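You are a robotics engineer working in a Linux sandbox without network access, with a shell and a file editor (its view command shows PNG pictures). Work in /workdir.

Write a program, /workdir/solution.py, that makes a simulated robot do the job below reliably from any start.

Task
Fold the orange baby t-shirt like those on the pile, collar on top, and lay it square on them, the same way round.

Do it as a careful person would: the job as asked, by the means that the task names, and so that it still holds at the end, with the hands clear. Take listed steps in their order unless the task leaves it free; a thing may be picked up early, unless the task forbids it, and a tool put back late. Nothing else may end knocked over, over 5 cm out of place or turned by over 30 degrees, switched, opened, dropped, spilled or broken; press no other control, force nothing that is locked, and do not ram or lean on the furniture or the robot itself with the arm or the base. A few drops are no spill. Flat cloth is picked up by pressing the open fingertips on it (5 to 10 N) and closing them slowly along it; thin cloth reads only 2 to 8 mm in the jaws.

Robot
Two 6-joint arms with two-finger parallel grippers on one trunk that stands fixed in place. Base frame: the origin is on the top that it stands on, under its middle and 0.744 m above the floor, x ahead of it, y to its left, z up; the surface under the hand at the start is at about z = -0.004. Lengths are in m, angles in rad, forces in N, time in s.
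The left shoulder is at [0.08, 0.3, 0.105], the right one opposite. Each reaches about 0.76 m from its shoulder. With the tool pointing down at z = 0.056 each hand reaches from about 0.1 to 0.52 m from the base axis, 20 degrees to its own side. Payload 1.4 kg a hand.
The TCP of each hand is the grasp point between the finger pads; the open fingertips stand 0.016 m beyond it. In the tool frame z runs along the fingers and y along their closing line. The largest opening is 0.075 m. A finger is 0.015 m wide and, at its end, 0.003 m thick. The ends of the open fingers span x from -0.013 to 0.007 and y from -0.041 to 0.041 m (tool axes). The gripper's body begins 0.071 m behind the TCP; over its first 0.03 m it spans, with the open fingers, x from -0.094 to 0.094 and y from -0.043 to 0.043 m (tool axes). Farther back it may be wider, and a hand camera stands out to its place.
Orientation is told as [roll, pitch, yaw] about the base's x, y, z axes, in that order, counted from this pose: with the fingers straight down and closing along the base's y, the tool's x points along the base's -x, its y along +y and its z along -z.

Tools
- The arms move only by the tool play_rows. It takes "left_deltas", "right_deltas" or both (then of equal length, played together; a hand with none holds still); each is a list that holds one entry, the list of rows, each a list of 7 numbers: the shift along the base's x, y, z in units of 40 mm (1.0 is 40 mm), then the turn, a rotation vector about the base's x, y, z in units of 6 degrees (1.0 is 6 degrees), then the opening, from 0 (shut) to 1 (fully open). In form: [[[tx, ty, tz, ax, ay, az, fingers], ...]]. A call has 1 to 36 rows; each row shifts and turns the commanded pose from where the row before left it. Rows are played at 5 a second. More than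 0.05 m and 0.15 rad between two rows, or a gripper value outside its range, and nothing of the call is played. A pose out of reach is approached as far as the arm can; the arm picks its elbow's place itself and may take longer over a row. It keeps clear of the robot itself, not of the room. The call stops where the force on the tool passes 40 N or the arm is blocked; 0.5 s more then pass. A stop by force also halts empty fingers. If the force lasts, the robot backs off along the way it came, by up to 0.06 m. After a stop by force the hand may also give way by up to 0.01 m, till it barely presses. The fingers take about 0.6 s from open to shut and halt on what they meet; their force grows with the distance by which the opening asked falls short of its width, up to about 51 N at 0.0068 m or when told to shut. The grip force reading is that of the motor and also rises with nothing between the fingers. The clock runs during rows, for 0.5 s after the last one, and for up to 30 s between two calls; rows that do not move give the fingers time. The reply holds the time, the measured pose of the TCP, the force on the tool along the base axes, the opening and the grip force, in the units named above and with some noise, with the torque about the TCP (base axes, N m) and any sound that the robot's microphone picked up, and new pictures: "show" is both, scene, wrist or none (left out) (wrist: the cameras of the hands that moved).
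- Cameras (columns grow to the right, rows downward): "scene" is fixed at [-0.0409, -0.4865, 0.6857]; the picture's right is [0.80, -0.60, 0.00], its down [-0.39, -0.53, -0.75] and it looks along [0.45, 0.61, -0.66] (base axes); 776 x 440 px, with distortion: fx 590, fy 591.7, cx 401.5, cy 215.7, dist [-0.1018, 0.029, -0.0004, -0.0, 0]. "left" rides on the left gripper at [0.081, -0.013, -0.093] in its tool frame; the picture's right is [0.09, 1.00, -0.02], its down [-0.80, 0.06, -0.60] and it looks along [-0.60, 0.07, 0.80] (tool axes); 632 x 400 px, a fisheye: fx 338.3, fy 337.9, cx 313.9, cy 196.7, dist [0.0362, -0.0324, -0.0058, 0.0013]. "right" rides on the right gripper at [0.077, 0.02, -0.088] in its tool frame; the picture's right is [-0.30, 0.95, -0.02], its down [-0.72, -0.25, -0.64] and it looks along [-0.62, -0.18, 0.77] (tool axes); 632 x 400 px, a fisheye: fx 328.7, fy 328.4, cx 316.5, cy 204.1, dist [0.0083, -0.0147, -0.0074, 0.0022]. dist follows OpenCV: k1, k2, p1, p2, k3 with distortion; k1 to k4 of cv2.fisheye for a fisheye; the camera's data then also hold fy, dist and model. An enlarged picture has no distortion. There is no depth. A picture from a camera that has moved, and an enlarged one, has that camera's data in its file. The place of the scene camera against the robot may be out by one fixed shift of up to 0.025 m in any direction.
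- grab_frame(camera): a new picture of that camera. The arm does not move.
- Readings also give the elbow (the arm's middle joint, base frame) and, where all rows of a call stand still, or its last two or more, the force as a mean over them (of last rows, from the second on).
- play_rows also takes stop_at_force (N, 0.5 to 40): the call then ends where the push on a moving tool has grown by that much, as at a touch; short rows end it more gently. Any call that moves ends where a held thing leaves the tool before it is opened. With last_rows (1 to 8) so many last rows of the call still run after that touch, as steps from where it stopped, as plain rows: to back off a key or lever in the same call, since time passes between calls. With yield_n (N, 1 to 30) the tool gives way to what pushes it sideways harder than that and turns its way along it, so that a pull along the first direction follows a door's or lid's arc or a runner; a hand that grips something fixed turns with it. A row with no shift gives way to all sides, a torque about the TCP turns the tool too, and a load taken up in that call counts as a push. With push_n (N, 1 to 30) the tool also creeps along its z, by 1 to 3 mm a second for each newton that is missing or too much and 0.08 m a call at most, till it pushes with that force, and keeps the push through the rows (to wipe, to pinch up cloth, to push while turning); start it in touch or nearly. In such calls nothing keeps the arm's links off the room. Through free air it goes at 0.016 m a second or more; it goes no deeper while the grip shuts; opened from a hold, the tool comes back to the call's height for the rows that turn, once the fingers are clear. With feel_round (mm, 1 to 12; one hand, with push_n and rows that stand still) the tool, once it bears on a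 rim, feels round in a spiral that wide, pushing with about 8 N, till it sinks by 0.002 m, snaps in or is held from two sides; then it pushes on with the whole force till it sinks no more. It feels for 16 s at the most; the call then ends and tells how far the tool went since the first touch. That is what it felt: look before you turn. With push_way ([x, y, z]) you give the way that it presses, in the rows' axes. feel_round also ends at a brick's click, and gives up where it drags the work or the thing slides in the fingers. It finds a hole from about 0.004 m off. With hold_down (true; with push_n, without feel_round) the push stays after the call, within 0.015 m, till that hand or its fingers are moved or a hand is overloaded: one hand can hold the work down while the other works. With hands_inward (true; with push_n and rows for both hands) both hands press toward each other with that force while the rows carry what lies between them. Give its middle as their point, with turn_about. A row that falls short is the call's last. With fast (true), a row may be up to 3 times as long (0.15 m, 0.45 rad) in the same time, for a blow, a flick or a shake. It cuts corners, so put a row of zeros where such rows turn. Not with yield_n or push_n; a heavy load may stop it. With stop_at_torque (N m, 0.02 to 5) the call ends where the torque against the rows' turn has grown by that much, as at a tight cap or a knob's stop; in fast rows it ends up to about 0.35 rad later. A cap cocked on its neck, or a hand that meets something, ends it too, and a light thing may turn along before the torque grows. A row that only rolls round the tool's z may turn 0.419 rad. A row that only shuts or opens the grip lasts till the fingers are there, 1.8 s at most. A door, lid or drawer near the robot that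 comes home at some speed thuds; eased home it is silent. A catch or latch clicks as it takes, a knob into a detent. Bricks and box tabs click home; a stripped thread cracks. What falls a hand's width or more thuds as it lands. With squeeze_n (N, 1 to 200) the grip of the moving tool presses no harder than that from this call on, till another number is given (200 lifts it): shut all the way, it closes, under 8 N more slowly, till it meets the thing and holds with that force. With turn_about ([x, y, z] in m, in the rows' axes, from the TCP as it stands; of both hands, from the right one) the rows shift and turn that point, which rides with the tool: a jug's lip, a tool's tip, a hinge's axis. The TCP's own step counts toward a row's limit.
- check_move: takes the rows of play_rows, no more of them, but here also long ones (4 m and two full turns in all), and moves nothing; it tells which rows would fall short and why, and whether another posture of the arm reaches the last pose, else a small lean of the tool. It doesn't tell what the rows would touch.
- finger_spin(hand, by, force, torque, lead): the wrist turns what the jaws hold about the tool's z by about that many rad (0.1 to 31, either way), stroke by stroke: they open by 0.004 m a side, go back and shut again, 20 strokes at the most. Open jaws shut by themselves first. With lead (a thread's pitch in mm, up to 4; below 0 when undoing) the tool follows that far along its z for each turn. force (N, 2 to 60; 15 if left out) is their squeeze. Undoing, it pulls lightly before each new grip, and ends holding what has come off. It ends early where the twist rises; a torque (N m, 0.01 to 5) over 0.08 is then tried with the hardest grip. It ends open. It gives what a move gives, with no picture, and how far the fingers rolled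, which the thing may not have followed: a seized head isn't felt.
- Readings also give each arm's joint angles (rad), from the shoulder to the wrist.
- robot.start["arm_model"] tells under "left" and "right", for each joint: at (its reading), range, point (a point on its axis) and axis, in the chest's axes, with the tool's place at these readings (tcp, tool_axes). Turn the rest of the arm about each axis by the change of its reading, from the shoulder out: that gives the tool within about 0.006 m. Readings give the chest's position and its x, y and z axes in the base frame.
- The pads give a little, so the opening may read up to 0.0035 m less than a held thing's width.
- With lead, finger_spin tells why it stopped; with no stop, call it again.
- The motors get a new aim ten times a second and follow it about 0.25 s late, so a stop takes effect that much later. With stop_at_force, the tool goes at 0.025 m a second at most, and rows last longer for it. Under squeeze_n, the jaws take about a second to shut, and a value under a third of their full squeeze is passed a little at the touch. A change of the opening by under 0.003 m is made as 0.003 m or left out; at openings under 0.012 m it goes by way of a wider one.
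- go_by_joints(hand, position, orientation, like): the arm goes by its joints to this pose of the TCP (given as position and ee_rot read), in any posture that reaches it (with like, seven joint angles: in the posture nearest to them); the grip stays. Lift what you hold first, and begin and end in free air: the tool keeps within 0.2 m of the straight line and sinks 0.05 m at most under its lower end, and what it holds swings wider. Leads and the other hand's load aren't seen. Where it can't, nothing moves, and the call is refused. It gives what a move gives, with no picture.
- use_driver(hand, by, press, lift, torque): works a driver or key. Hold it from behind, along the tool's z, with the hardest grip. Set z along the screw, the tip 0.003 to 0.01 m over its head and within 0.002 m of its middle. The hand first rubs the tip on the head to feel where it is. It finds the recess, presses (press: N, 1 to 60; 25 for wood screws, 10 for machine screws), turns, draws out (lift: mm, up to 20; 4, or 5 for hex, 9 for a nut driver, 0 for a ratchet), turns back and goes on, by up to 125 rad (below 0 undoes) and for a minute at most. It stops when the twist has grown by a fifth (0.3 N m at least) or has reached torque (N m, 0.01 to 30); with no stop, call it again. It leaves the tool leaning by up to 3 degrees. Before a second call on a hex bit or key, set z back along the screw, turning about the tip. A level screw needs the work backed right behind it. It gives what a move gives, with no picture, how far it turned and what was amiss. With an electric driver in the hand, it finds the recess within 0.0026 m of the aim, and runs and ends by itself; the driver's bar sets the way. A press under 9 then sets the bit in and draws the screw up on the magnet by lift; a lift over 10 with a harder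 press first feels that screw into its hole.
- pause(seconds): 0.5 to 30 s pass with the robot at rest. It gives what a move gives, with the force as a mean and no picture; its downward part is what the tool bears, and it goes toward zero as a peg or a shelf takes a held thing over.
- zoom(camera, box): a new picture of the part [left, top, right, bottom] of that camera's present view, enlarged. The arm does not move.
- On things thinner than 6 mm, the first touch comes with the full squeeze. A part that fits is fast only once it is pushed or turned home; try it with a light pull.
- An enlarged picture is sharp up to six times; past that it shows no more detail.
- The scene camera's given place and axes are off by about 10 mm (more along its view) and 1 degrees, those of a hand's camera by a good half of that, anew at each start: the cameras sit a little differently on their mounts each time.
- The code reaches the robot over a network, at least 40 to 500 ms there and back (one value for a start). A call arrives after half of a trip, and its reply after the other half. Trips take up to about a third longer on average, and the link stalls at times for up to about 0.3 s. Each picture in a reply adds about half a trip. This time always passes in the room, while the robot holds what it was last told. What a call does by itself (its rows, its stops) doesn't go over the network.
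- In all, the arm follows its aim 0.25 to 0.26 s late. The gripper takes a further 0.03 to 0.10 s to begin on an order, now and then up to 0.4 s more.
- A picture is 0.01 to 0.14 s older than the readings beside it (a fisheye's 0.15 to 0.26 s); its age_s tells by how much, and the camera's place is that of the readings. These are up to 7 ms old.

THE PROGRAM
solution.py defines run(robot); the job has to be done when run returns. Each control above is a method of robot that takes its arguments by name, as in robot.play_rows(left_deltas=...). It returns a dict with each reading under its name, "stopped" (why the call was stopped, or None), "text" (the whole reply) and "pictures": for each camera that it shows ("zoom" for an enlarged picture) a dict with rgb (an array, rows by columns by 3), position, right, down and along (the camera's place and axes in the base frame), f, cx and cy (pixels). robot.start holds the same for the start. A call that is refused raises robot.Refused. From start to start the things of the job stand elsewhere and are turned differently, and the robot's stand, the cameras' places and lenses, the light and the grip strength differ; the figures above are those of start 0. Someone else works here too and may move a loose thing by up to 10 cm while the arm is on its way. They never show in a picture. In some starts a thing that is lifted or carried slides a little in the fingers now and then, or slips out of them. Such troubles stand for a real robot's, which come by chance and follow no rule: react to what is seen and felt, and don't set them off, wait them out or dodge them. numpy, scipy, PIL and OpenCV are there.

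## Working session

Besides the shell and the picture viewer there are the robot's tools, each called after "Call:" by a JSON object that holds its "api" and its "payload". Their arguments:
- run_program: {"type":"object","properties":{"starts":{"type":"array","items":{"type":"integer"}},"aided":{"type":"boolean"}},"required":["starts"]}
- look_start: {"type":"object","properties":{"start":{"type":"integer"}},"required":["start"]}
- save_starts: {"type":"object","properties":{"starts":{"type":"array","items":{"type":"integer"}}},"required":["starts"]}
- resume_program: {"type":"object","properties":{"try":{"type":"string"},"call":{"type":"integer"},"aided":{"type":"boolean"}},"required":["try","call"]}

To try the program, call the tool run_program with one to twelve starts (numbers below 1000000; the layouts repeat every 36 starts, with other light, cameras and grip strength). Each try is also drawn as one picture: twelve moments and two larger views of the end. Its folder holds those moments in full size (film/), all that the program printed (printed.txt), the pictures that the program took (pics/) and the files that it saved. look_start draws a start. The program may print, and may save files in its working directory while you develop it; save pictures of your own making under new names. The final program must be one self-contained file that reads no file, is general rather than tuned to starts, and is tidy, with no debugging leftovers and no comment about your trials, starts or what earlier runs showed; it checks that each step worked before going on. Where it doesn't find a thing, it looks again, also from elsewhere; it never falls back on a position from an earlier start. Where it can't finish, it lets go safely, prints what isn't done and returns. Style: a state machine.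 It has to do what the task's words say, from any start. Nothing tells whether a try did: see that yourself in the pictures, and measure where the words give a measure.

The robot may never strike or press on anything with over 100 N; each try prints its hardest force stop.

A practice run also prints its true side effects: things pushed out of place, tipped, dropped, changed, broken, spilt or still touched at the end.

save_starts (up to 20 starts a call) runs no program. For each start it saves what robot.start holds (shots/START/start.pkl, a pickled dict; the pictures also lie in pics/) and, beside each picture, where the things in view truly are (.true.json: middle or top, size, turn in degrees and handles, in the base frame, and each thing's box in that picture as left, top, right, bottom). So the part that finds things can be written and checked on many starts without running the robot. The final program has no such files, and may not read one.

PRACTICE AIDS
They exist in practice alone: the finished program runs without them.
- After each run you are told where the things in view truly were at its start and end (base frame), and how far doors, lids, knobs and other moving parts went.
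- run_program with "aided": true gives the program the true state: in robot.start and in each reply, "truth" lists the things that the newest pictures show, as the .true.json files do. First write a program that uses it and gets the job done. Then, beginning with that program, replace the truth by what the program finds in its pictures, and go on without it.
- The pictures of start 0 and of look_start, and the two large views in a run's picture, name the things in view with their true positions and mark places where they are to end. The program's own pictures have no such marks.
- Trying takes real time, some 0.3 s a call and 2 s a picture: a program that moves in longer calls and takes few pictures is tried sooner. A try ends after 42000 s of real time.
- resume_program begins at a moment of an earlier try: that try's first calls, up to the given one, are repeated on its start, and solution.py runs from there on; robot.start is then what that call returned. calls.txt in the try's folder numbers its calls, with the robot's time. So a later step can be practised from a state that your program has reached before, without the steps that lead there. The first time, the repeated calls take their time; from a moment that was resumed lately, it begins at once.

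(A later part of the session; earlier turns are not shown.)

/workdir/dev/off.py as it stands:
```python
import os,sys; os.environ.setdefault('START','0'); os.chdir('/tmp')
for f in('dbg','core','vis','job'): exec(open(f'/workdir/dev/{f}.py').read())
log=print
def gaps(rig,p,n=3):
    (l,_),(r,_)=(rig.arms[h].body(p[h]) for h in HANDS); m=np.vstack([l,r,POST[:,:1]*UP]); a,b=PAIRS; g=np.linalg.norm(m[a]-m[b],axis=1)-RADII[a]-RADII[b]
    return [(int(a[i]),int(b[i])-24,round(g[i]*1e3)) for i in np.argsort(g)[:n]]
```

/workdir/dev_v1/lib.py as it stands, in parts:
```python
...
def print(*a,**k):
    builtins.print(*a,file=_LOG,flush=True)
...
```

```bash
cd /workdir && sed -n 800,1089p solution.py
```

```text
        self.resume = self.survey                # where to go on from with empty hands
        self.undone = "the shirt is neither folded nor on the pile"

    def run(self):
        state = self.survey
        while state:
            self.visits[state.__name__] += 1
            if self.visits[state.__name__] > TRIES:
                print(f"The step '{state.__name__}' does not work.")
                state = self.finish
            try:
                state = state()
            except (Trouble, self.rig.robot.Refused, ValueError) as trouble:
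                print(f"Trouble in the step '{state.__name__}': {trouble}")
                state = None if state == self.finish else self.recover
        print(f"Not done: {self.undone}." if self.undone else "The shirt is folded and lies on the pile.")

    # ---- helpers

    def park(self, hand, aside=0.3):
        self.rig.travel({hand: Pose(np.array([0.33, aside * SIDE[hand], 0.15]), tool(0, 10))})

    def fold_frame(self, way):
        """The frame on the line at which the strip is folded in half."""
        return Frame(self.strip(HALF_GRIP[0], 0), self.strip.yaw + way.skew)

    def lift_poses(self, way):
        """Lift the half fold off the table and carry it to over the pile."""
        strip = self.fold_frame(way)
        under = Frame(self.pile(0.1, 0) * [1, 1, 0] + strip.origin * UP, self.pile.yaw)
        top = self.pile.origin[2] - strip.origin[2] + 0.185
        return [half_hold(way.side, strip.toward(under, f), 0, z, way.lean * f, LEVEL_FOLD)
                for f, z in zip(np.r_[0, 0, np.linspace(0, 1, 6)], [0.05, 0.11, 0.19] + 5 * [top])]

    def lay_poses(self, way, last_lean=25):
        """Lay the hanging shirt down from the collar to the fold."""
        last_s, last_z = (np.interp(way.lean + last_lean, LAY_END[:, 2], LAY_END[:, i]) for i in (0, 1))
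        poses = []
        for s, t, z, lean in [*way.knots, (last_s, 0, last_z, last_lean)]:
            frame = Frame(self.pile(s, way.side * t), self.pile.yaw + LAY_TURN)
            care = LEVEL_FOLD if z > 0.175 or s < -0.04 else SQUARE_FOLD         # square once it touches the pile
            poses.append(half_hold(way.side, frame, 0, z, way.lean + lean, care))
        return poses

    def fold_errors(self, way, poses):
        """The fold's angles against the pile, as the wrist can manage them along the poses."""
        arm = self.rig.arms["left"]
        return np.array([fold_angles(way.side, self.pile, arm.pose(posture["left"]).rot)
                         for posture in self.rig.postures(left_goals(poses), afresh=True)[1:]])

    def put_down(self):
        """Lays what the hands hold back where it was taken, and lifts them clear."""
        rig = self.rig
        holding = [h for h in HANDS if rig.holds(h)]
        if holding and self.resume == self.survey:
            rise = min(max(rig.tip(h)[2] for h in holding) - rig.table, 0.2)
            rig.move([{h: Pose(self.shirt(*SIDE_GRIP[h], 0.012) + f * rise * (self.shirt.v + UP), tool(self.shirt.yaw))
                       for h in holding} for f in (0.7, 0)], step=0.02)
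        elif holding and self.resume == self.check_strip:
            tip = rig.tip("left")
            rig.move(left_goals([half_hold(self.way.side, self.strip, HALF_GRIP[0] + ahead, z) for ahead, z in (
                (0, tip[2] - rig.table), (min(tip[2] - rig.table, 0.14), 0.02))]), step=0.02)
        low = [h for h in HANDS if h in holding or rig.tip(h)[2] < rig.table + 0.04]
        if low:
            rig.let_go(low, opening=0.6)

    # ---- states

    def survey(self):
        """Looks at the flat shirt from many sides, which also tells where the arms truly are."""
        rig, sights = self.rig, []
        star = np.array([0.26, 0.04, rig.table])
        for hand, other in (HANDS[::-1], HANDS):
            self.park(other)
            views = [(-25, 0.33), (25, 0.25), (-50, 0.28), (-110, 0.25)]
            for yaw, distance in views:
                bearing = (yaw - 7 * (self.visits["survey"] - 1)) * SIDE[hand]
                picture = rig.look(hand, rig.facing(hand, star, bearing, distance))
                sight = picture and sight_flat_shirt(picture, rig.table)
                if sight and sight["fit"] > 0.8:
                    sights.append(dict(sight, hand=hand, motors=rig.motors(hand)))
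                    star = picture.starred(picture.orange, rig.table)[2].origin
                elif len(views) < 7:
                    views.append((yaw / 2 - 10, distance + 0.02))
                    middle = picture and picture.middle(picture.orange, star)
                    star = star if middle is None else middle - [0.04, 0, 0]
        enough = all(sum(sight["hand"] == h for sight in sights) > 1 for h in HANDS)
        found = enough and calibrate(rig.arms, sights, rig.table)
        rig.travel({"left": Pose(np.array([0.25, 0.18, 0.14]), tool(-10, 10)),
                    "right": Pose(np.array([0.44, -0.34, 0.1]), tool(0, 10))})
        if not found:
            return self.survey
        self.shirt, rig.table = found[0], found[0].origin[2]
        for hand in HANDS:
            rig.set_errors(hand, found[1][hand])
        return self.pinch_side

    def pinch_side(self):
        """Pinches the right fold line at the shoulder and at the hem, each after a last look from just above."""
        rig, holding = self.rig, {}
        for hand, grip in SIDE_GRIP.items():
            if not rig.holds(hand):
                hover = Pose(self.shirt(*grip, 0.05), tool(self.shirt.yaw), LEVEL_JAWS)
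                if not rig.travel(dict(holding, **{hand: hover}), {hand: 0.55}):
                    raise Trouble("the shirt is out of reach")
                picture = rig.picture(hand)
                points = picture.outline(picture.orange, self.shirt, FLAT_BOX, 0.002)
                seen, fit = align(points[np.linalg.norm(points - self.shirt(*grip), axis=1) < 0.2], OUTLINE, self.shirt)
                if fit < 0.45 or np.linalg.norm(seen(*grip) - self.shirt(*grip)) > 0.045:
                    raise Trouble("the shirt is no longer where it was")
                self.shirt = seen
                force = min(7 + self.visits["pinch_side"], 10)
                if rig.pinch(hand, Pose(seen(*grip), tool(seen.yaw), LEVEL_JAWS), force, other_goal=holding) < 0.0022:
                    rig.let_go([hand], opening=0.55)
                    return self.pinch_side
                self.tilts[hand] = -np.degrees(np.arcsin(rig.aim(hand).rot[2, 0]))
            holding[hand] = rig.aim(hand)
        return self.fold_sides

    def fold_sides(self):
        """Lifts the shirt, so that the right side hangs behind, and lays it down over its left side."""
        rig = self.rig
        strip = Frame([*STRIP_PLACE, rig.table], STRIP_YAW)
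        halfway = self.shirt.toward(strip, 0.5)
        goals = [{h: Pose(halfway(SIDE_WAY[h][0][0], -0.05, 0.11), tool(halfway.yaw, self.tilts[h])) for h in HANDS}]
        ways = [SIDE_WAY[h] + np.clip(self.tilts[h], -22, 0) * SIDE_WAY_PER_DEGREE for h in HANDS]
        goals += [{h: Pose(strip(*knot), tool(strip.yaw, self.tilts[h])) for h, knot in zip(HANDS, knots)}
                  for knots in zip(*ways)]
        rig.move(goals[:3], step=0.025, settle=2)
        if not all(map(rig.holds, HANDS)):
            raise Trouble("the shirt slipped out")
        rig.move(goals[3:], step=0.02)
        self.strip, self.resume = strip, self.find_pile
        self.undone = "the shirt's sides are folded, but it is not on the pile"
        rig.let_go(HANDS, -0.015 * strip.v)
        self.park("right")
        return self.find_pile

    def find_pile(self):
        """Looks at the pile from two sides; with the shirt in the hand, from beside it."""
        rig, carrying = self.rig, self.rig.holds("left")
        top = rig.table + PILE_HEIGHT
        for place in PILE_PLACES:
            middle, pictures = self.pile(0.089, 0) if carrying else np.array([*place, top]), []
            for bearing, aside, height in PILE_VIEWS:
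                if carrying:
                    beside = Frame(middle - 0.135 * self.way.side * self.pile.v, self.pile.yaw)
                    pose = half_hold(self.way.side, beside, np.sign(bearing) * aside, 0.19, 0, LEVEL_FOLD)
                else:
                    pose = rig.above("left", middle, bearing, aside, height)
                pictures.append(rig.look("left", pose))
                middle = pictures[-1].middle(pictures[-1].blue, middle) if pictures[-1] else middle
                if middle is None:
                    break
                pile = locate_folded(pictures[1:], "blue", top)
                if pile:
                    self.pile = rig.pile = pile
                    return self.choose_way if carrying else self.check_strip
        return self.find_pile

    def check_strip(self):
        """Finds the strip's middle line, and checks that it is as long and as narrow as it should be."""
        rig = self.rig
        self.resume = self.check_strip
        middle = self.strip(STRIP_LENGTH / 2, 0)
        for bearing, distance in ((-90, 0.31), (-75, 0.34), (-105, 0.36)):
            picture = rig.look("left", rig.facing("left", middle, self.strip.yaw + bearing, distance))
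            strip = picture and measure_strip(picture, self.strip)
            if strip:
                self.strip = strip
                return self.choose_way
            seen = picture and picture.middle(picture.orange, middle)
            middle = middle if seen is None else seen
        return self.check_strip

    def choose_way(self):
        """Picks the hold and the lean with which the wrist keeps the fold most nearly level and square."""
        rig, carrying, ways = self.rig, self.rig.holds("left"), []
        s, t, _ = self.pile.local(rig.arms["left"].foot)
        roomy = np.hypot(max(-0.085 - s, 0), max(abs(t) - 0.08, 0)) > 0.045
        for side, lean in ((1, 0), (1, -60), (-1, 0), (-1, 30)):
            if carrying and side != self.way.side:
                continue
            way = Way(side, lean, 0 if roomy else side * SET_DOWN_SKEW, (DRAW_OVER if roomy else SET_DOWN).copy())
            slopes, turns, leans = self.fold_errors(way, self.lift_poses(way) + self.lay_poses(way))[-6:].T
            cost = (np.average(np.hypot(slopes, turns), weights=[1, 1, 2, 4, 6, 6]) - 0.5 * side
                    + 0.08 * np.maximum(-leans[-2:], 0).mean() + 0.01 * abs(leans).mean())
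            way.knots[:2, 0] -= roomy * 0.045 * abs(np.sin(np.radians(turns[0])))      # a turned fold needs more room
            for ahead in (0, 0.01, 0.02):
                ways.append((cost + 200 * ahead, way._replace(knots=way.knots + [ahead, 0, 0, 0])))
        for _, way in sorted(ways, key=lambda entry: entry[0]):
            poses = self.lift_poses(way)[-1 if carrying else 0:] + self.lay_poses(way)
            if rig.free(rig.plan(left_goals(poses), afresh=not carrying)):
                self.way = way
                return self.carry if carrying else self.pinch_half
        raise Trouble("the pile is out of reach")

    def pinch_half(self):
        """Pinches all layers across the middle of the strip, with the tips and the heels of the fingers."""
        rig, fold, side = self.rig, self.fold_frame(self.way), self.way.side
        picture = rig.look("left", half_hold(side, fold, 0, 0.06))
        if not picture:
            raise Trouble("the shirt is out of reach")
        beyond = overhang(picture, picture.orange, self.strip, STRIP_BOX, 0.008)
        strict = self.visits["pinch_half"] < TRIES - 1
        if beyond is None or strict and abs(beyond).max() > 0.022:
            return self.check_strip
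        width = rig.pinch("left", half_hold(side, fold, 0, 0), 20, -0.04 * side * fold.v)
        if width < (0.005 if strict else 0.002):
            rig.let_go(["left"], opening=1.0)
            return self.check_strip
        return self.carry

    def carry(self):
        """Lifts the shirt, which folds it in half, takes it over the pile and sees whether that is still there."""
        rig, poses = self.rig, self.lift_poses(self.way)
        nearest = np.argmin([np.linalg.norm(pose.tip - rig.tip("left")) for pose in poses])
        rig.move(left_goals(poses[nearest:]), step=0.025, settle=2)
        if not rig.holds("left"):
            raise Trouble("the shirt slipped out")
        picture = rig.picture("left")
        beyond = overhang(picture, picture.blue, self.pile, FOLDED_BOX, -0.005)
        in_place = beyond is not None and beyond.max() < 0.02
        return self.lay if in_place or self.visits["carry"] > 1 else self.find_pile

    def lay(self):
        rig, way = self.rig, self.way
        lean = self.fold_errors(way, [rig.aim("left")] + self.lay_poses(way))[-1, 2]
        rig.move(left_goals(self.lay_poses(way, lean - way.lean)), step=0.02)
        self.resume, self.undone = self.check_stack, "the shirt is on the pile, but was not seen to lie square on it"
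        return self.release

    def release(self):
        """Opens with the lower finger at rest, and sweeps the fold forward as the hand leaves."""
        rig = self.rig
        tip, rot, _ = rig.aim("left")
        rise = 0.019 * rot[:, 1] * rot[2, 1] + 0.002 * UP
        path = rig.postures(left_goals([Pose(tip + f * rise, rot, SQUARE_FOLD) for f in (0.25, 0.5, 0.75, 1)]))
        rig.play(path[1:], [{"left": opening} for opening in (0.15, 0.275, 0.4, 0.5)])
        rig.shift(["left"], [s * self.pile.u + z * UP for s, z in SWEEP], SQUARE_FOLD, step=0.015)
        return self.smooth

    def smooth(self):
        """Pats the shirt flat from its middle to the fold, with the hand as square to it as the wrist allows."""
        rig, side, arm = self.rig, self.way.side, self.rig.arms["left"]
        for twist in sorted(range(-30, 91, 10), key=abs):
            poses = [pat_pose(side, self.pile, twist, *pat, z) for pat in PATS for z in (0.055, 0.02)]
            postures = rig.postures(left_goals(poses), afresh=True)[1:]
            if max(np.linalg.norm(turn_vector(arm.pose(p["left"]).rot @ poses[0].rot.T)) for p in postures) > 0.1:
                continue
            if rig.travel({"left": pat_pose(side, self.pile, twist, *PATS[0], 0.09)}, {"left": 1.0}):
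                for over, on in zip(poses[::2], poses[1::2]):
                    rig.pat("left", over, on, 8, -0.059 * on.rot @ FOLD_LINE)
                rig.shift(["left"], [0.07 * UP], SQUARE_FOLD)
                break
        return self.check_stack

    def check_stack(self):
        """Sees from above whether the shirt's print is on top and its edges are over those of the pile."""
        rig, pile = self.rig, self.pile
        rig.pile = Frame(pile(0, 0, SHIRT_HEIGHT), pile.yaw)
        for bearing in (-100, 100):
            picture = rig.look("left", rig.above("left", rig.pile(0.089, 0), bearing * self.way.side, 0, 0.28))
            if picture:
                edges = overhang(picture, picture.orange, pile, FOLDED_BOX, SHIRT_HEIGHT / 2)
                star = area_within(picture, picture.pale, rig.pile(STAR_AT, 0), 0.05)
                if star > 0.3 * STAR_AREA and edges is not None and abs(edges).max() < 0.025:
                    self.undone = None
                    break
        return self.finish

    def recover(self):
        """Goes on with what the hands still hold, or else puts it down and looks again."""
        if self.resume == self.survey and all(map(self.rig.holds, HANDS)):
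            return self.fold_sides
        if self.resume == self.check_strip and self.rig.holds("left"):
            return self.carry
        if self.resume == self.check_stack and self.rig.holds("left"):
            return self.release
        self.put_down()
        return self.resume

    def finish(self):
        self.put_down()
        self.park("right")
        self.park("left", aside=0.06)


def run(robot):
    Job(robot).run()
```

```bash
cd /workdir && cp solution.py dev_v7/final_061.py && python - <<'E'
import ast,re
src=open('solution.py').read()
t=ast.parse(src)
names=set()
for n in ast.walk(t):
    if isinstance(n,(ast.FunctionDef,ast.ClassDef)): names.add(n.name)
    if isinstance(n,ast.Name) and isinstance(n.ctx,ast.Store): names.add(n.id)
    if isinstance(n,ast.Attribute) and isinstance(n.ctx,ast.Store): names.add(n.attr)
    if isinstance(n,ast.arg): names.add(n.arg)
    if isinstance(n,ast.alias): names.add((n.asname or n.name))
print([n for n in names if len(re.findall(r'\b'+n+r'\b',src))<2])
E
```

```text
['__call__']
```

Call:
{"api": "run_program", "payload": {"starts": [1032,1033,1034,1035,1036,1037,1038,1039,1040,1041,1042,1043]}}

```text
start 1032: the program ran to its end; ended at 189 s after 96 calls; force stops 0; side effects: none; picture: runs/061_start1032/film.png
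truly, at the start (base frame, m): orange baby t-shirt middle [0.258, 0.062, -0.001], its own corners (two of the hem, then the upper outer ends) [[0.361, -0.139, -0.001], [0.48, 0.102, 0.001], [0.272, 0.289, 0.0], [0.086, -0.086, 0.0]], the middle of its top edge [0.113, 0.134, -0.002], 100% lying open; folded blue baby t-shirt middle [0.559, 0.287, 0.047], turned 16.0 degrees; folded yellow baby t-shirt middle [0.555, 0.288, 0.027], turned 17.0 degrees; folded green baby t-shirt middle [0.562, 0.283, 0.007], turned 15.0 degrees
truly, at the end (base frame, m): orange baby t-shirt middle [0.572, 0.283, 0.068], its own corners (two of the hem, then the upper outer ends) [[0.51, 0.351, 0.067], [0.597, 0.377, 0.065], [0.543, 0.263, 0.066], [0.589, 0.328, 0.072]], the middle of its top edge [0.553, 0.375, 0.059], 30% lying open; folded blue baby t-shirt middle [0.559, 0.287, 0.047], turned 16.0 degrees; folded yellow baby t-shirt middle [0.555, 0.288, 0.027], turned 17.0 degrees; folded green baby t-shirt middle [0.562, 0.283, 0.007], turned 15.0 degrees
The shirt is folded and lies on the pile.

start 1033: the program ran to its end; ended at 147 s after 90 calls; force stops 0; side effects: none; picture: runs/061_start1033/film.png
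truly, at the start (base frame, m): orange baby t-shirt middle [0.316, 0.02, -0.006], its own corners (two of the hem, then the upper outer ends) [[0.447, -0.165, -0.006], [0.531, 0.09, -0.004], [0.299, 0.246, -0.005], [0.167, -0.151, -0.005]], the middle of its top edge [0.164, 0.071, -0.007], 100% lying open; folded blue baby t-shirt middle [0.365, 0.418, 0.042], turned 90.0 degrees; folded yellow baby t-shirt middle [0.359, 0.409, 0.022], turned 91.0 degrees; folded green baby t-shirt middle [0.364, 0.417, 0.001], turned 88.0 degrees
truly, at the end (base frame, m): orange baby t-shirt middle [0.368, 0.42, 0.063], its own corners (two of the hem, then the upper outer ends) [[0.286, 0.376, 0.063], [0.282, 0.448, 0.061], [0.361, 0.377, 0.061], [0.333, 0.465, 0.065]], the middle of its top edge [0.28, 0.422, 0.059], 29% lying open; folded blue baby t-shirt middle [0.365, 0.418, 0.042], turned 90.0 degrees; folded yellow baby t-shirt middle [0.359, 0.409, 0.022], turned 91.0 degrees; folded green baby t-shirt middle [0.364, 0.417, 0.001], turned 88.0 degrees
The shirt is folded and lies on the pile.

start 1034: the program ran to its end; ended at 162 s after 90 calls; force stops 0; side effects: none; picture: runs/061_start1034/film.png
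truly, at the start (base frame, m): orange baby t-shirt middle [0.306, 0.033, -0.002], its own corners (two of the hem, then the upper outer ends) [[0.521, -0.039, -0.002], [0.438, 0.217, 0.0], [0.159, 0.205, -0.001], [0.287, -0.192, -0.001]], the middle of its top edge [0.153, -0.016, -0.002], 100% lying open; folded blue baby t-shirt middle [0.251, 0.464, 0.046], turned 82.0 degrees; folded yellow baby t-shirt middle [0.246, 0.469, 0.026], turned 83.0 degrees; folded green baby t-shirt middle [0.253, 0.474, 0.006], turned 81.0 degrees
truly, at the end (base frame, m): orange baby t-shirt middle [0.252, 0.47, 0.067], its own corners (two of the hem, then the upper outer ends) [[0.164, 0.459, 0.071], [0.175, 0.519, 0.066], [0.241, 0.438, 0.066], [0.217, 0.509, 0.069]], the middle of its top edge [0.165, 0.473, 0.068], 29% lying open; folded blue baby t-shirt middle [0.251, 0.464, 0.046], turned 82.0 degrees; folded yellow baby t-shirt middle [0.246, 0.469, 0.026], turned 83.0 degrees; folded green baby t-shirt middle [0.253, 0.474, 0.006], turned 81.0 degrees
The shirt is folded and lies on the pile.

start 1035: the program ran to its end; ended at 159 s after 90 calls; force stops 0; side effects: none; picture: runs/061_start1035/film.png
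truly, at the start (base frame, m): orange baby t-shirt middle [0.366, 0.113, 0.0], its own corners (two of the hem, then the upper outer ends) [[0.578, 0.036, 0.0], [0.502, 0.294, 0.002], [0.222, 0.289, 0.001], [0.341, -0.112, 0.001]], the middle of its top edge [0.211, 0.068, 0.0], 100% lying open; folded blue baby t-shirt middle [0.331, 0.44, 0.048], turned 102.0 degrees; folded yellow baby t-shirt middle [0.327, 0.43, 0.028], turned 104.0 degrees; folded green baby t-shirt middle [0.331, 0.439, 0.008], turned 101.0 degrees
truly, at the end (base frame, m): orange baby t-shirt middle [0.343, 0.442, 0.07], its own corners (two of the hem, then the upper outer ends) [[0.277, 0.395, 0.068], [0.257, 0.438, 0.066], [0.357, 0.393, 0.067], [0.288, 0.474, 0.073]], the middle of its top edge [0.25, 0.434, 0.066], 27% lying open; folded blue baby t-shirt middle [0.331, 0.44, 0.048], turned 102.0 degrees
The shirt is folded and lies on the pile.

start 1036: the program ran to its end; ended at 169 s after 91 calls; force stops 0; side effects: none; picture: runs/061_start1036/film.png
truly, at the start (base frame, m): orange baby t-shirt middle [0.268, -0.005, -0.001], its own corners (two of the hem, then the upper outer ends) [[0.475, -0.096, -0.001], [0.417, 0.166, 0.001], [0.137, 0.18, 0.0], [0.228, -0.228, 0.0]], the middle of its top edge [0.111, -0.04, -0.001], 100% lying open; folded blue baby t-shirt middle [0.404, 0.412, 0.047], turned 125.0 degrees; folded yellow baby t-shirt middle [0.405, 0.409, 0.027], turned 126.0 degrees; folded green baby t-shirt middle [0.406, 0.417, 0.007], turned 123.0 degrees
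truly, at the end (base frame, m): orange baby t-shirt middle [0.413, 0.418, 0.068], its own corners (two of the hem, then the upper outer ends) [[0.369, 0.348, 0.068], [0.329, 0.397, 0.067], [0.431, 0.373, 0.067], [0.36, 0.421, 0.07]], the middle of its top edge [0.337, 0.368, 0.062], 28% lying open
The shirt is folded and lies on the pile.

start 1037: the program ran to its end; ended at 150 s after 90 calls; force stops 0; side effects: none; picture: runs/061_start1037/film.png
truly, at the start (base frame, m): orange baby t-shirt middle [0.357, 0.122, -0.003], its own corners (two of the hem, then the upper outer ends) [[0.539, -0.013, -0.004], [0.539, 0.257, -0.001], [0.269, 0.331, -0.003], [0.269, -0.087, -0.003]], the middle of its top edge [0.196, 0.122, -0.004], 100% lying open; folded blue baby t-shirt middle [0.44, 0.491, 0.044], turned 116.0 degrees; folded yellow baby t-shirt middle [0.439, 0.483, 0.024], turned 117.0 degrees; folded green baby t-shirt middle [0.441, 0.489, 0.004], turned 114.0 degrees
truly, at the end (base frame, m): orange baby t-shirt middle [0.448, 0.5, 0.067], its own corners (two of the hem, then the upper outer ends) [[0.39, 0.452, 0.061], [0.353, 0.49, 0.063], [0.469, 0.459, 0.065], [0.383, 0.531, 0.069]], the middle of its top edge [0.361, 0.467, 0.059], 27% lying open
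The shirt is folded and lies on the pile.

start 1038: the program ran to its end; ended at 158 s after 90 calls; force stops 0; side effects: none; picture: runs/061_start1038/film.png
truly, at the start (base frame, m): orange baby t-shirt middle [0.291, 0.085, -0.006], its own corners (two of the hem, then the upper outer ends) [[0.474, -0.048, -0.006], [0.472, 0.221, -0.004], [0.201, 0.293, -0.005], [0.205, -0.125, -0.005]], the middle of its top edge [0.13, 0.084, -0.007], 100% lying open; folded blue baby t-shirt middle [0.303, 0.522, 0.042], turned 116.0 degrees; folded yellow baby t-shirt middle [0.303, 0.516, 0.022], turned 117.0 degrees; folded green baby t-shirt middle [0.305, 0.523, 0.002], turned 115.0 degrees
truly, at the end (base frame, m): orange baby t-shirt middle [0.315, 0.526, 0.063], its own corners (two of the hem, then the upper outer ends) [[0.257, 0.458, 0.059], [0.229, 0.504, 0.059], [0.332, 0.482, 0.062], [0.271, 0.54, 0.065]], the middle of its top edge [0.229, 0.501, 0.062], 28% lying open
The shirt is folded and lies on the pile.

start 1039: the program ran to its end; ended at 159 s after 94 calls; force stops 0; side effects: none; picture: runs/061_start1039/film.png
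truly, at the start (base frame, m): orange baby t-shirt middle [0.284, 0.16, 0.001], its own corners (two of the hem, then the upper outer ends) [[0.471, 0.032, 0.001], [0.462, 0.301, 0.003], [0.19, 0.366, 0.002], [0.204, -0.052, 0.002]], the middle of its top edge [0.124, 0.155, 0.0], 100% lying open; folded blue baby t-shirt middle [0.289, 0.557, 0.049], turned 72.0 degrees; folded yellow baby t-shirt middle [0.284, 0.56, 0.029], turned 73.0 degrees; folded green baby t-shirt middle [0.292, 0.563, 0.009], turned 70.0 degrees
truly, at the end (base frame, m): orange baby t-shirt middle [0.299, 0.56, 0.071], its own corners (two of the hem, then the upper outer ends) [[0.223, 0.563, 0.066], [0.246, 0.623, 0.063], [0.281, 0.515, 0.069], [0.262, 0.62, 0.074]], the middle of its top edge [0.205, 0.592, 0.059], 29% lying open
The shirt is folded and lies on the pile.

start 1040: the program ran to its end; ended at 149 s after 90 calls; force stops 0; side effects: none; picture: runs/061_start1040/film.png
truly, at the start (base frame, m): orange baby t-shirt middle [0.296, 0.015, -0.006], its own corners (two of the hem, then the upper outer ends) [[0.462, -0.139, -0.006], [0.491, 0.128, -0.003], [0.232, 0.232, -0.005], [0.185, -0.183, -0.005]], the middle of its top edge [0.136, 0.033, -0.006], 100% lying open; folded blue baby t-shirt middle [0.339, 0.296, 0.042], turned 82.0 degrees
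truly, at the end (base frame, m): orange baby t-shirt middle [0.348, 0.295, 0.064], its own corners (two of the hem, then the upper outer ends) [[0.263, 0.28, 0.061], [0.269, 0.346, 0.062], [0.339, 0.247, 0.062], [0.324, 0.325, 0.063]], the middle of its top edge [0.261, 0.31, 0.058], 28% lying open; folded green baby t-shirt middle [0.342, 0.306, 0.002], turned 80.0 degrees
The shirt is folded and lies on the pile.

start 1041: the program ran to its end; ended at 150 s after 90 calls; force stops 0; side effects: none; picture: runs/061_start1041/film.png
truly, at the start (base frame, m): orange baby t-shirt middle [0.387, 0.106, -0.003], its own corners (two of the hem, then the upper outer ends) [[0.589, 0.004, -0.003], [0.543, 0.269, -0.001], [0.265, 0.297, -0.002], [0.336, -0.115, -0.002]], the middle of its top edge [0.228, 0.078, -0.003], 100% lying open; folded blue baby t-shirt middle [0.392, 0.454, 0.045], turned 73.0 degrees; folded yellow baby t-shirt middle [0.387, 0.459, 0.025], turned 74.0 degrees; folded green baby t-shirt middle [0.395, 0.462, 0.005], turned 71.0 degrees
truly, at the end (base frame, m): orange baby t-shirt middle [0.399, 0.458, 0.066], its own corners (two of the hem, then the upper outer ends) [[0.314, 0.472, 0.069], [0.324, 0.503, 0.065], [0.391, 0.424, 0.064], [0.366, 0.506, 0.069]], the middle of its top edge [0.312, 0.473, 0.072], 27% lying open; folded blue baby t-shirt middle [0.392, 0.454, 0.045], turned 73.0 degrees; folded yellow baby t-shirt middle [0.387, 0.459, 0.025], turned 74.0 degrees; folded green baby t-shirt middle [0.395, 0.462, 0.005], turned 71.0 degrees
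The shirt is folded and lies on the pile.

start 1042: the program ran to its end; ended at 164 s after 91 calls; force stops 0; side effects: none; picture: runs/061_start1042/film.png
truly, at the start (base frame, m): orange baby t-shirt middle [0.332, -0.011, -0.001], its own corners (two of the hem, then the upper outer ends) [[0.527, -0.125, -0.001], [0.498, 0.143, 0.001], [0.221, 0.187, 0.0], [0.267, -0.228, 0.0]], the middle of its top edge [0.172, -0.029, -0.001], 100% lying open; folded blue baby t-shirt middle [0.32, 0.349, 0.047], turned 110.0 degrees; folded yellow baby t-shirt middle [0.318, 0.339, 0.027], turned 111.0 degrees; folded green baby t-shirt middle [0.321, 0.347, 0.007], turned 109.0 degrees
truly, at the end (base frame, m): orange baby t-shirt middle [0.335, 0.355, 0.069], its own corners (two of the hem, then the upper outer ends) [[0.276, 0.317, 0.072], [0.262, 0.343, 0.068], [0.341, 0.318, 0.066], [0.271, 0.363, 0.074]], the middle of its top edge [0.25, 0.322, 0.059], 28% lying open; folded blue baby t-shirt middle [0.32, 0.349, 0.047], turned 110.0 degrees; folded yellow baby t-shirt middle [0.318, 0.339, 0.027], turned 111.0 degrees; folded green baby t-shirt middle [0.321, 0.347, 0.007], turned 109.0 degrees
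The shirt is folded and lies on the pile.

start 1043: the program ran to its end; ended at 171 s after 90 calls; force stops 0; side effects: none; picture: runs/061_start1043/film.png
truly, at the start (base frame, m): orange baby t-shirt middle [0.265, 0.006, 0.001], its own corners (two of the hem, then the upper outer ends) [[0.433, -0.146, 0.001], [0.459, 0.122, 0.003], [0.198, 0.222, 0.002], [0.158, -0.194, 0.002]], the middle of its top edge [0.105, 0.021, 0.001], 100% lying open; folded blue baby t-shirt middle [0.301, 0.403, 0.049], turned 95.0 degrees; folded yellow baby t-shirt middle [0.296, 0.393, 0.029], turned 96.0 degrees
truly, at the end (base frame, m): orange baby t-shirt middle [0.304, 0.402, 0.07], its own corners (two of the hem, then the upper outer ends) [[0.227, 0.343, 0.069], [0.221, 0.421, 0.068], [0.265, 0.376, 0.064], [0.26, 0.398, 0.071]], the middle of its top edge [0.219, 0.403, 0.067], 30% lying open
The shirt is folded and lies on the pile.
```

```bash
cd /workdir && cat dev/fv.py && python dev/fv.py 061 4 380; ls runs/061_start1032 runs/061_start1032/film
```

```text
# fv.py RUN [cols px]: final build: top view from the last picture, pile-sized box centred on the packet and turned as the true pile
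import sys,glob,json
exec(open('/workdir/dev/off.py').read()); exec(open('/workdir/dev/layouts.py').read())
cols=int(sys.argv[2]) if sys.argv[2:] else 6; px=int(sys.argv[3]) if sys.argv[3:] else 230; half=.125; ims=[]; out=[]
for d0 in sorted([d for r in sys.argv[1].split(',') for d in glob.glob(f'/workdir/runs/{r}*')],key=lambda p:int(p.split('start')[-1])):
    k=int(d0.split('start')[-1]); f=sorted(glob.glob(d0+'/pics/*_left.png'))[-1]; d=json.load(open(f[:-3]+'json')); d['rgb']=cv2.imread(f)[:,:,::-1].copy(); c=Picture(d); D.truth=LAYOUTS[k%36]; P=true_pile(); z=P.origin[2]+.018
    st=c.starred(c.orange,z+.01)
    if not st: out.append(f'{k} no star'); continue
    l=P.local(c.ground(st[0],z))[:,:2]; lo,hi=l.min(0),l.max(0); F=Frame(P(*(lo+hi)/2,.018),P.yaw); _,sz,a=cv2.minAreaRect(l.astype(np.float32))
    gr=np.linspace(half,-half,px); Sg,Tg=np.meshgrid(gr,gr,indexing='ij'); uv=c.pixels(F(Sg[...,None],Tg[...,None])).astype(np.float32)
    im=cv2.remap(c.rgb,uv[...,0],uv[...,1],cv2.INTER_LINEAR)[:,:,::-1].copy(); Q=lambda s,t:(int((half-t)/2/half*px),int((half-s)/2/half*px))
    cv2.rectangle(im,Q(.089,.0815),Q(-.089,-.0815),(0,255,0),1); cv2.putText(im,f'{k}({k%36})',(4,14),0,0.5,(0,0,255),1); ims.append(im)
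    out.append(f'{k} {ints((hi-lo)*1e3)} {(a+45)%90-45:.0f}deg')
print('; '.join(out))
while len(ims)%cols: ims.append(ims[0]*0)
cv2.imwrite('/workdir/dev/m.png',np.vstack([np.hstack(ims[i:i+cols]) for i in range(0,len(ims),cols)]))
1032 [186,160] -1deg; 1033 [171,156] 1deg; 1034 [183,176] 1deg; 1035 [185,150] 1deg; 1036 [187,156] -0deg; 1037 [192,155] 1deg; 1038 [179,160] 2deg; 1039 [181,150] 4deg; 1040 [180,155] 0deg; 1041 [187,166] 5deg; 1042 [194,162] 2deg; 1043 [179,173] 4deg
runs/061_start1032:
calls.txt
film
film.png
pics
printed.txt
solution.py

runs/061_start1032/film:
00_0s.png
01_14s.png
02_30s.png
03_52s.png
04_67s.png
05_79s.png
06_97s.png
07_116s.png
08_131s.png
09_158s.png
10_178s.png
11_189s.png
```

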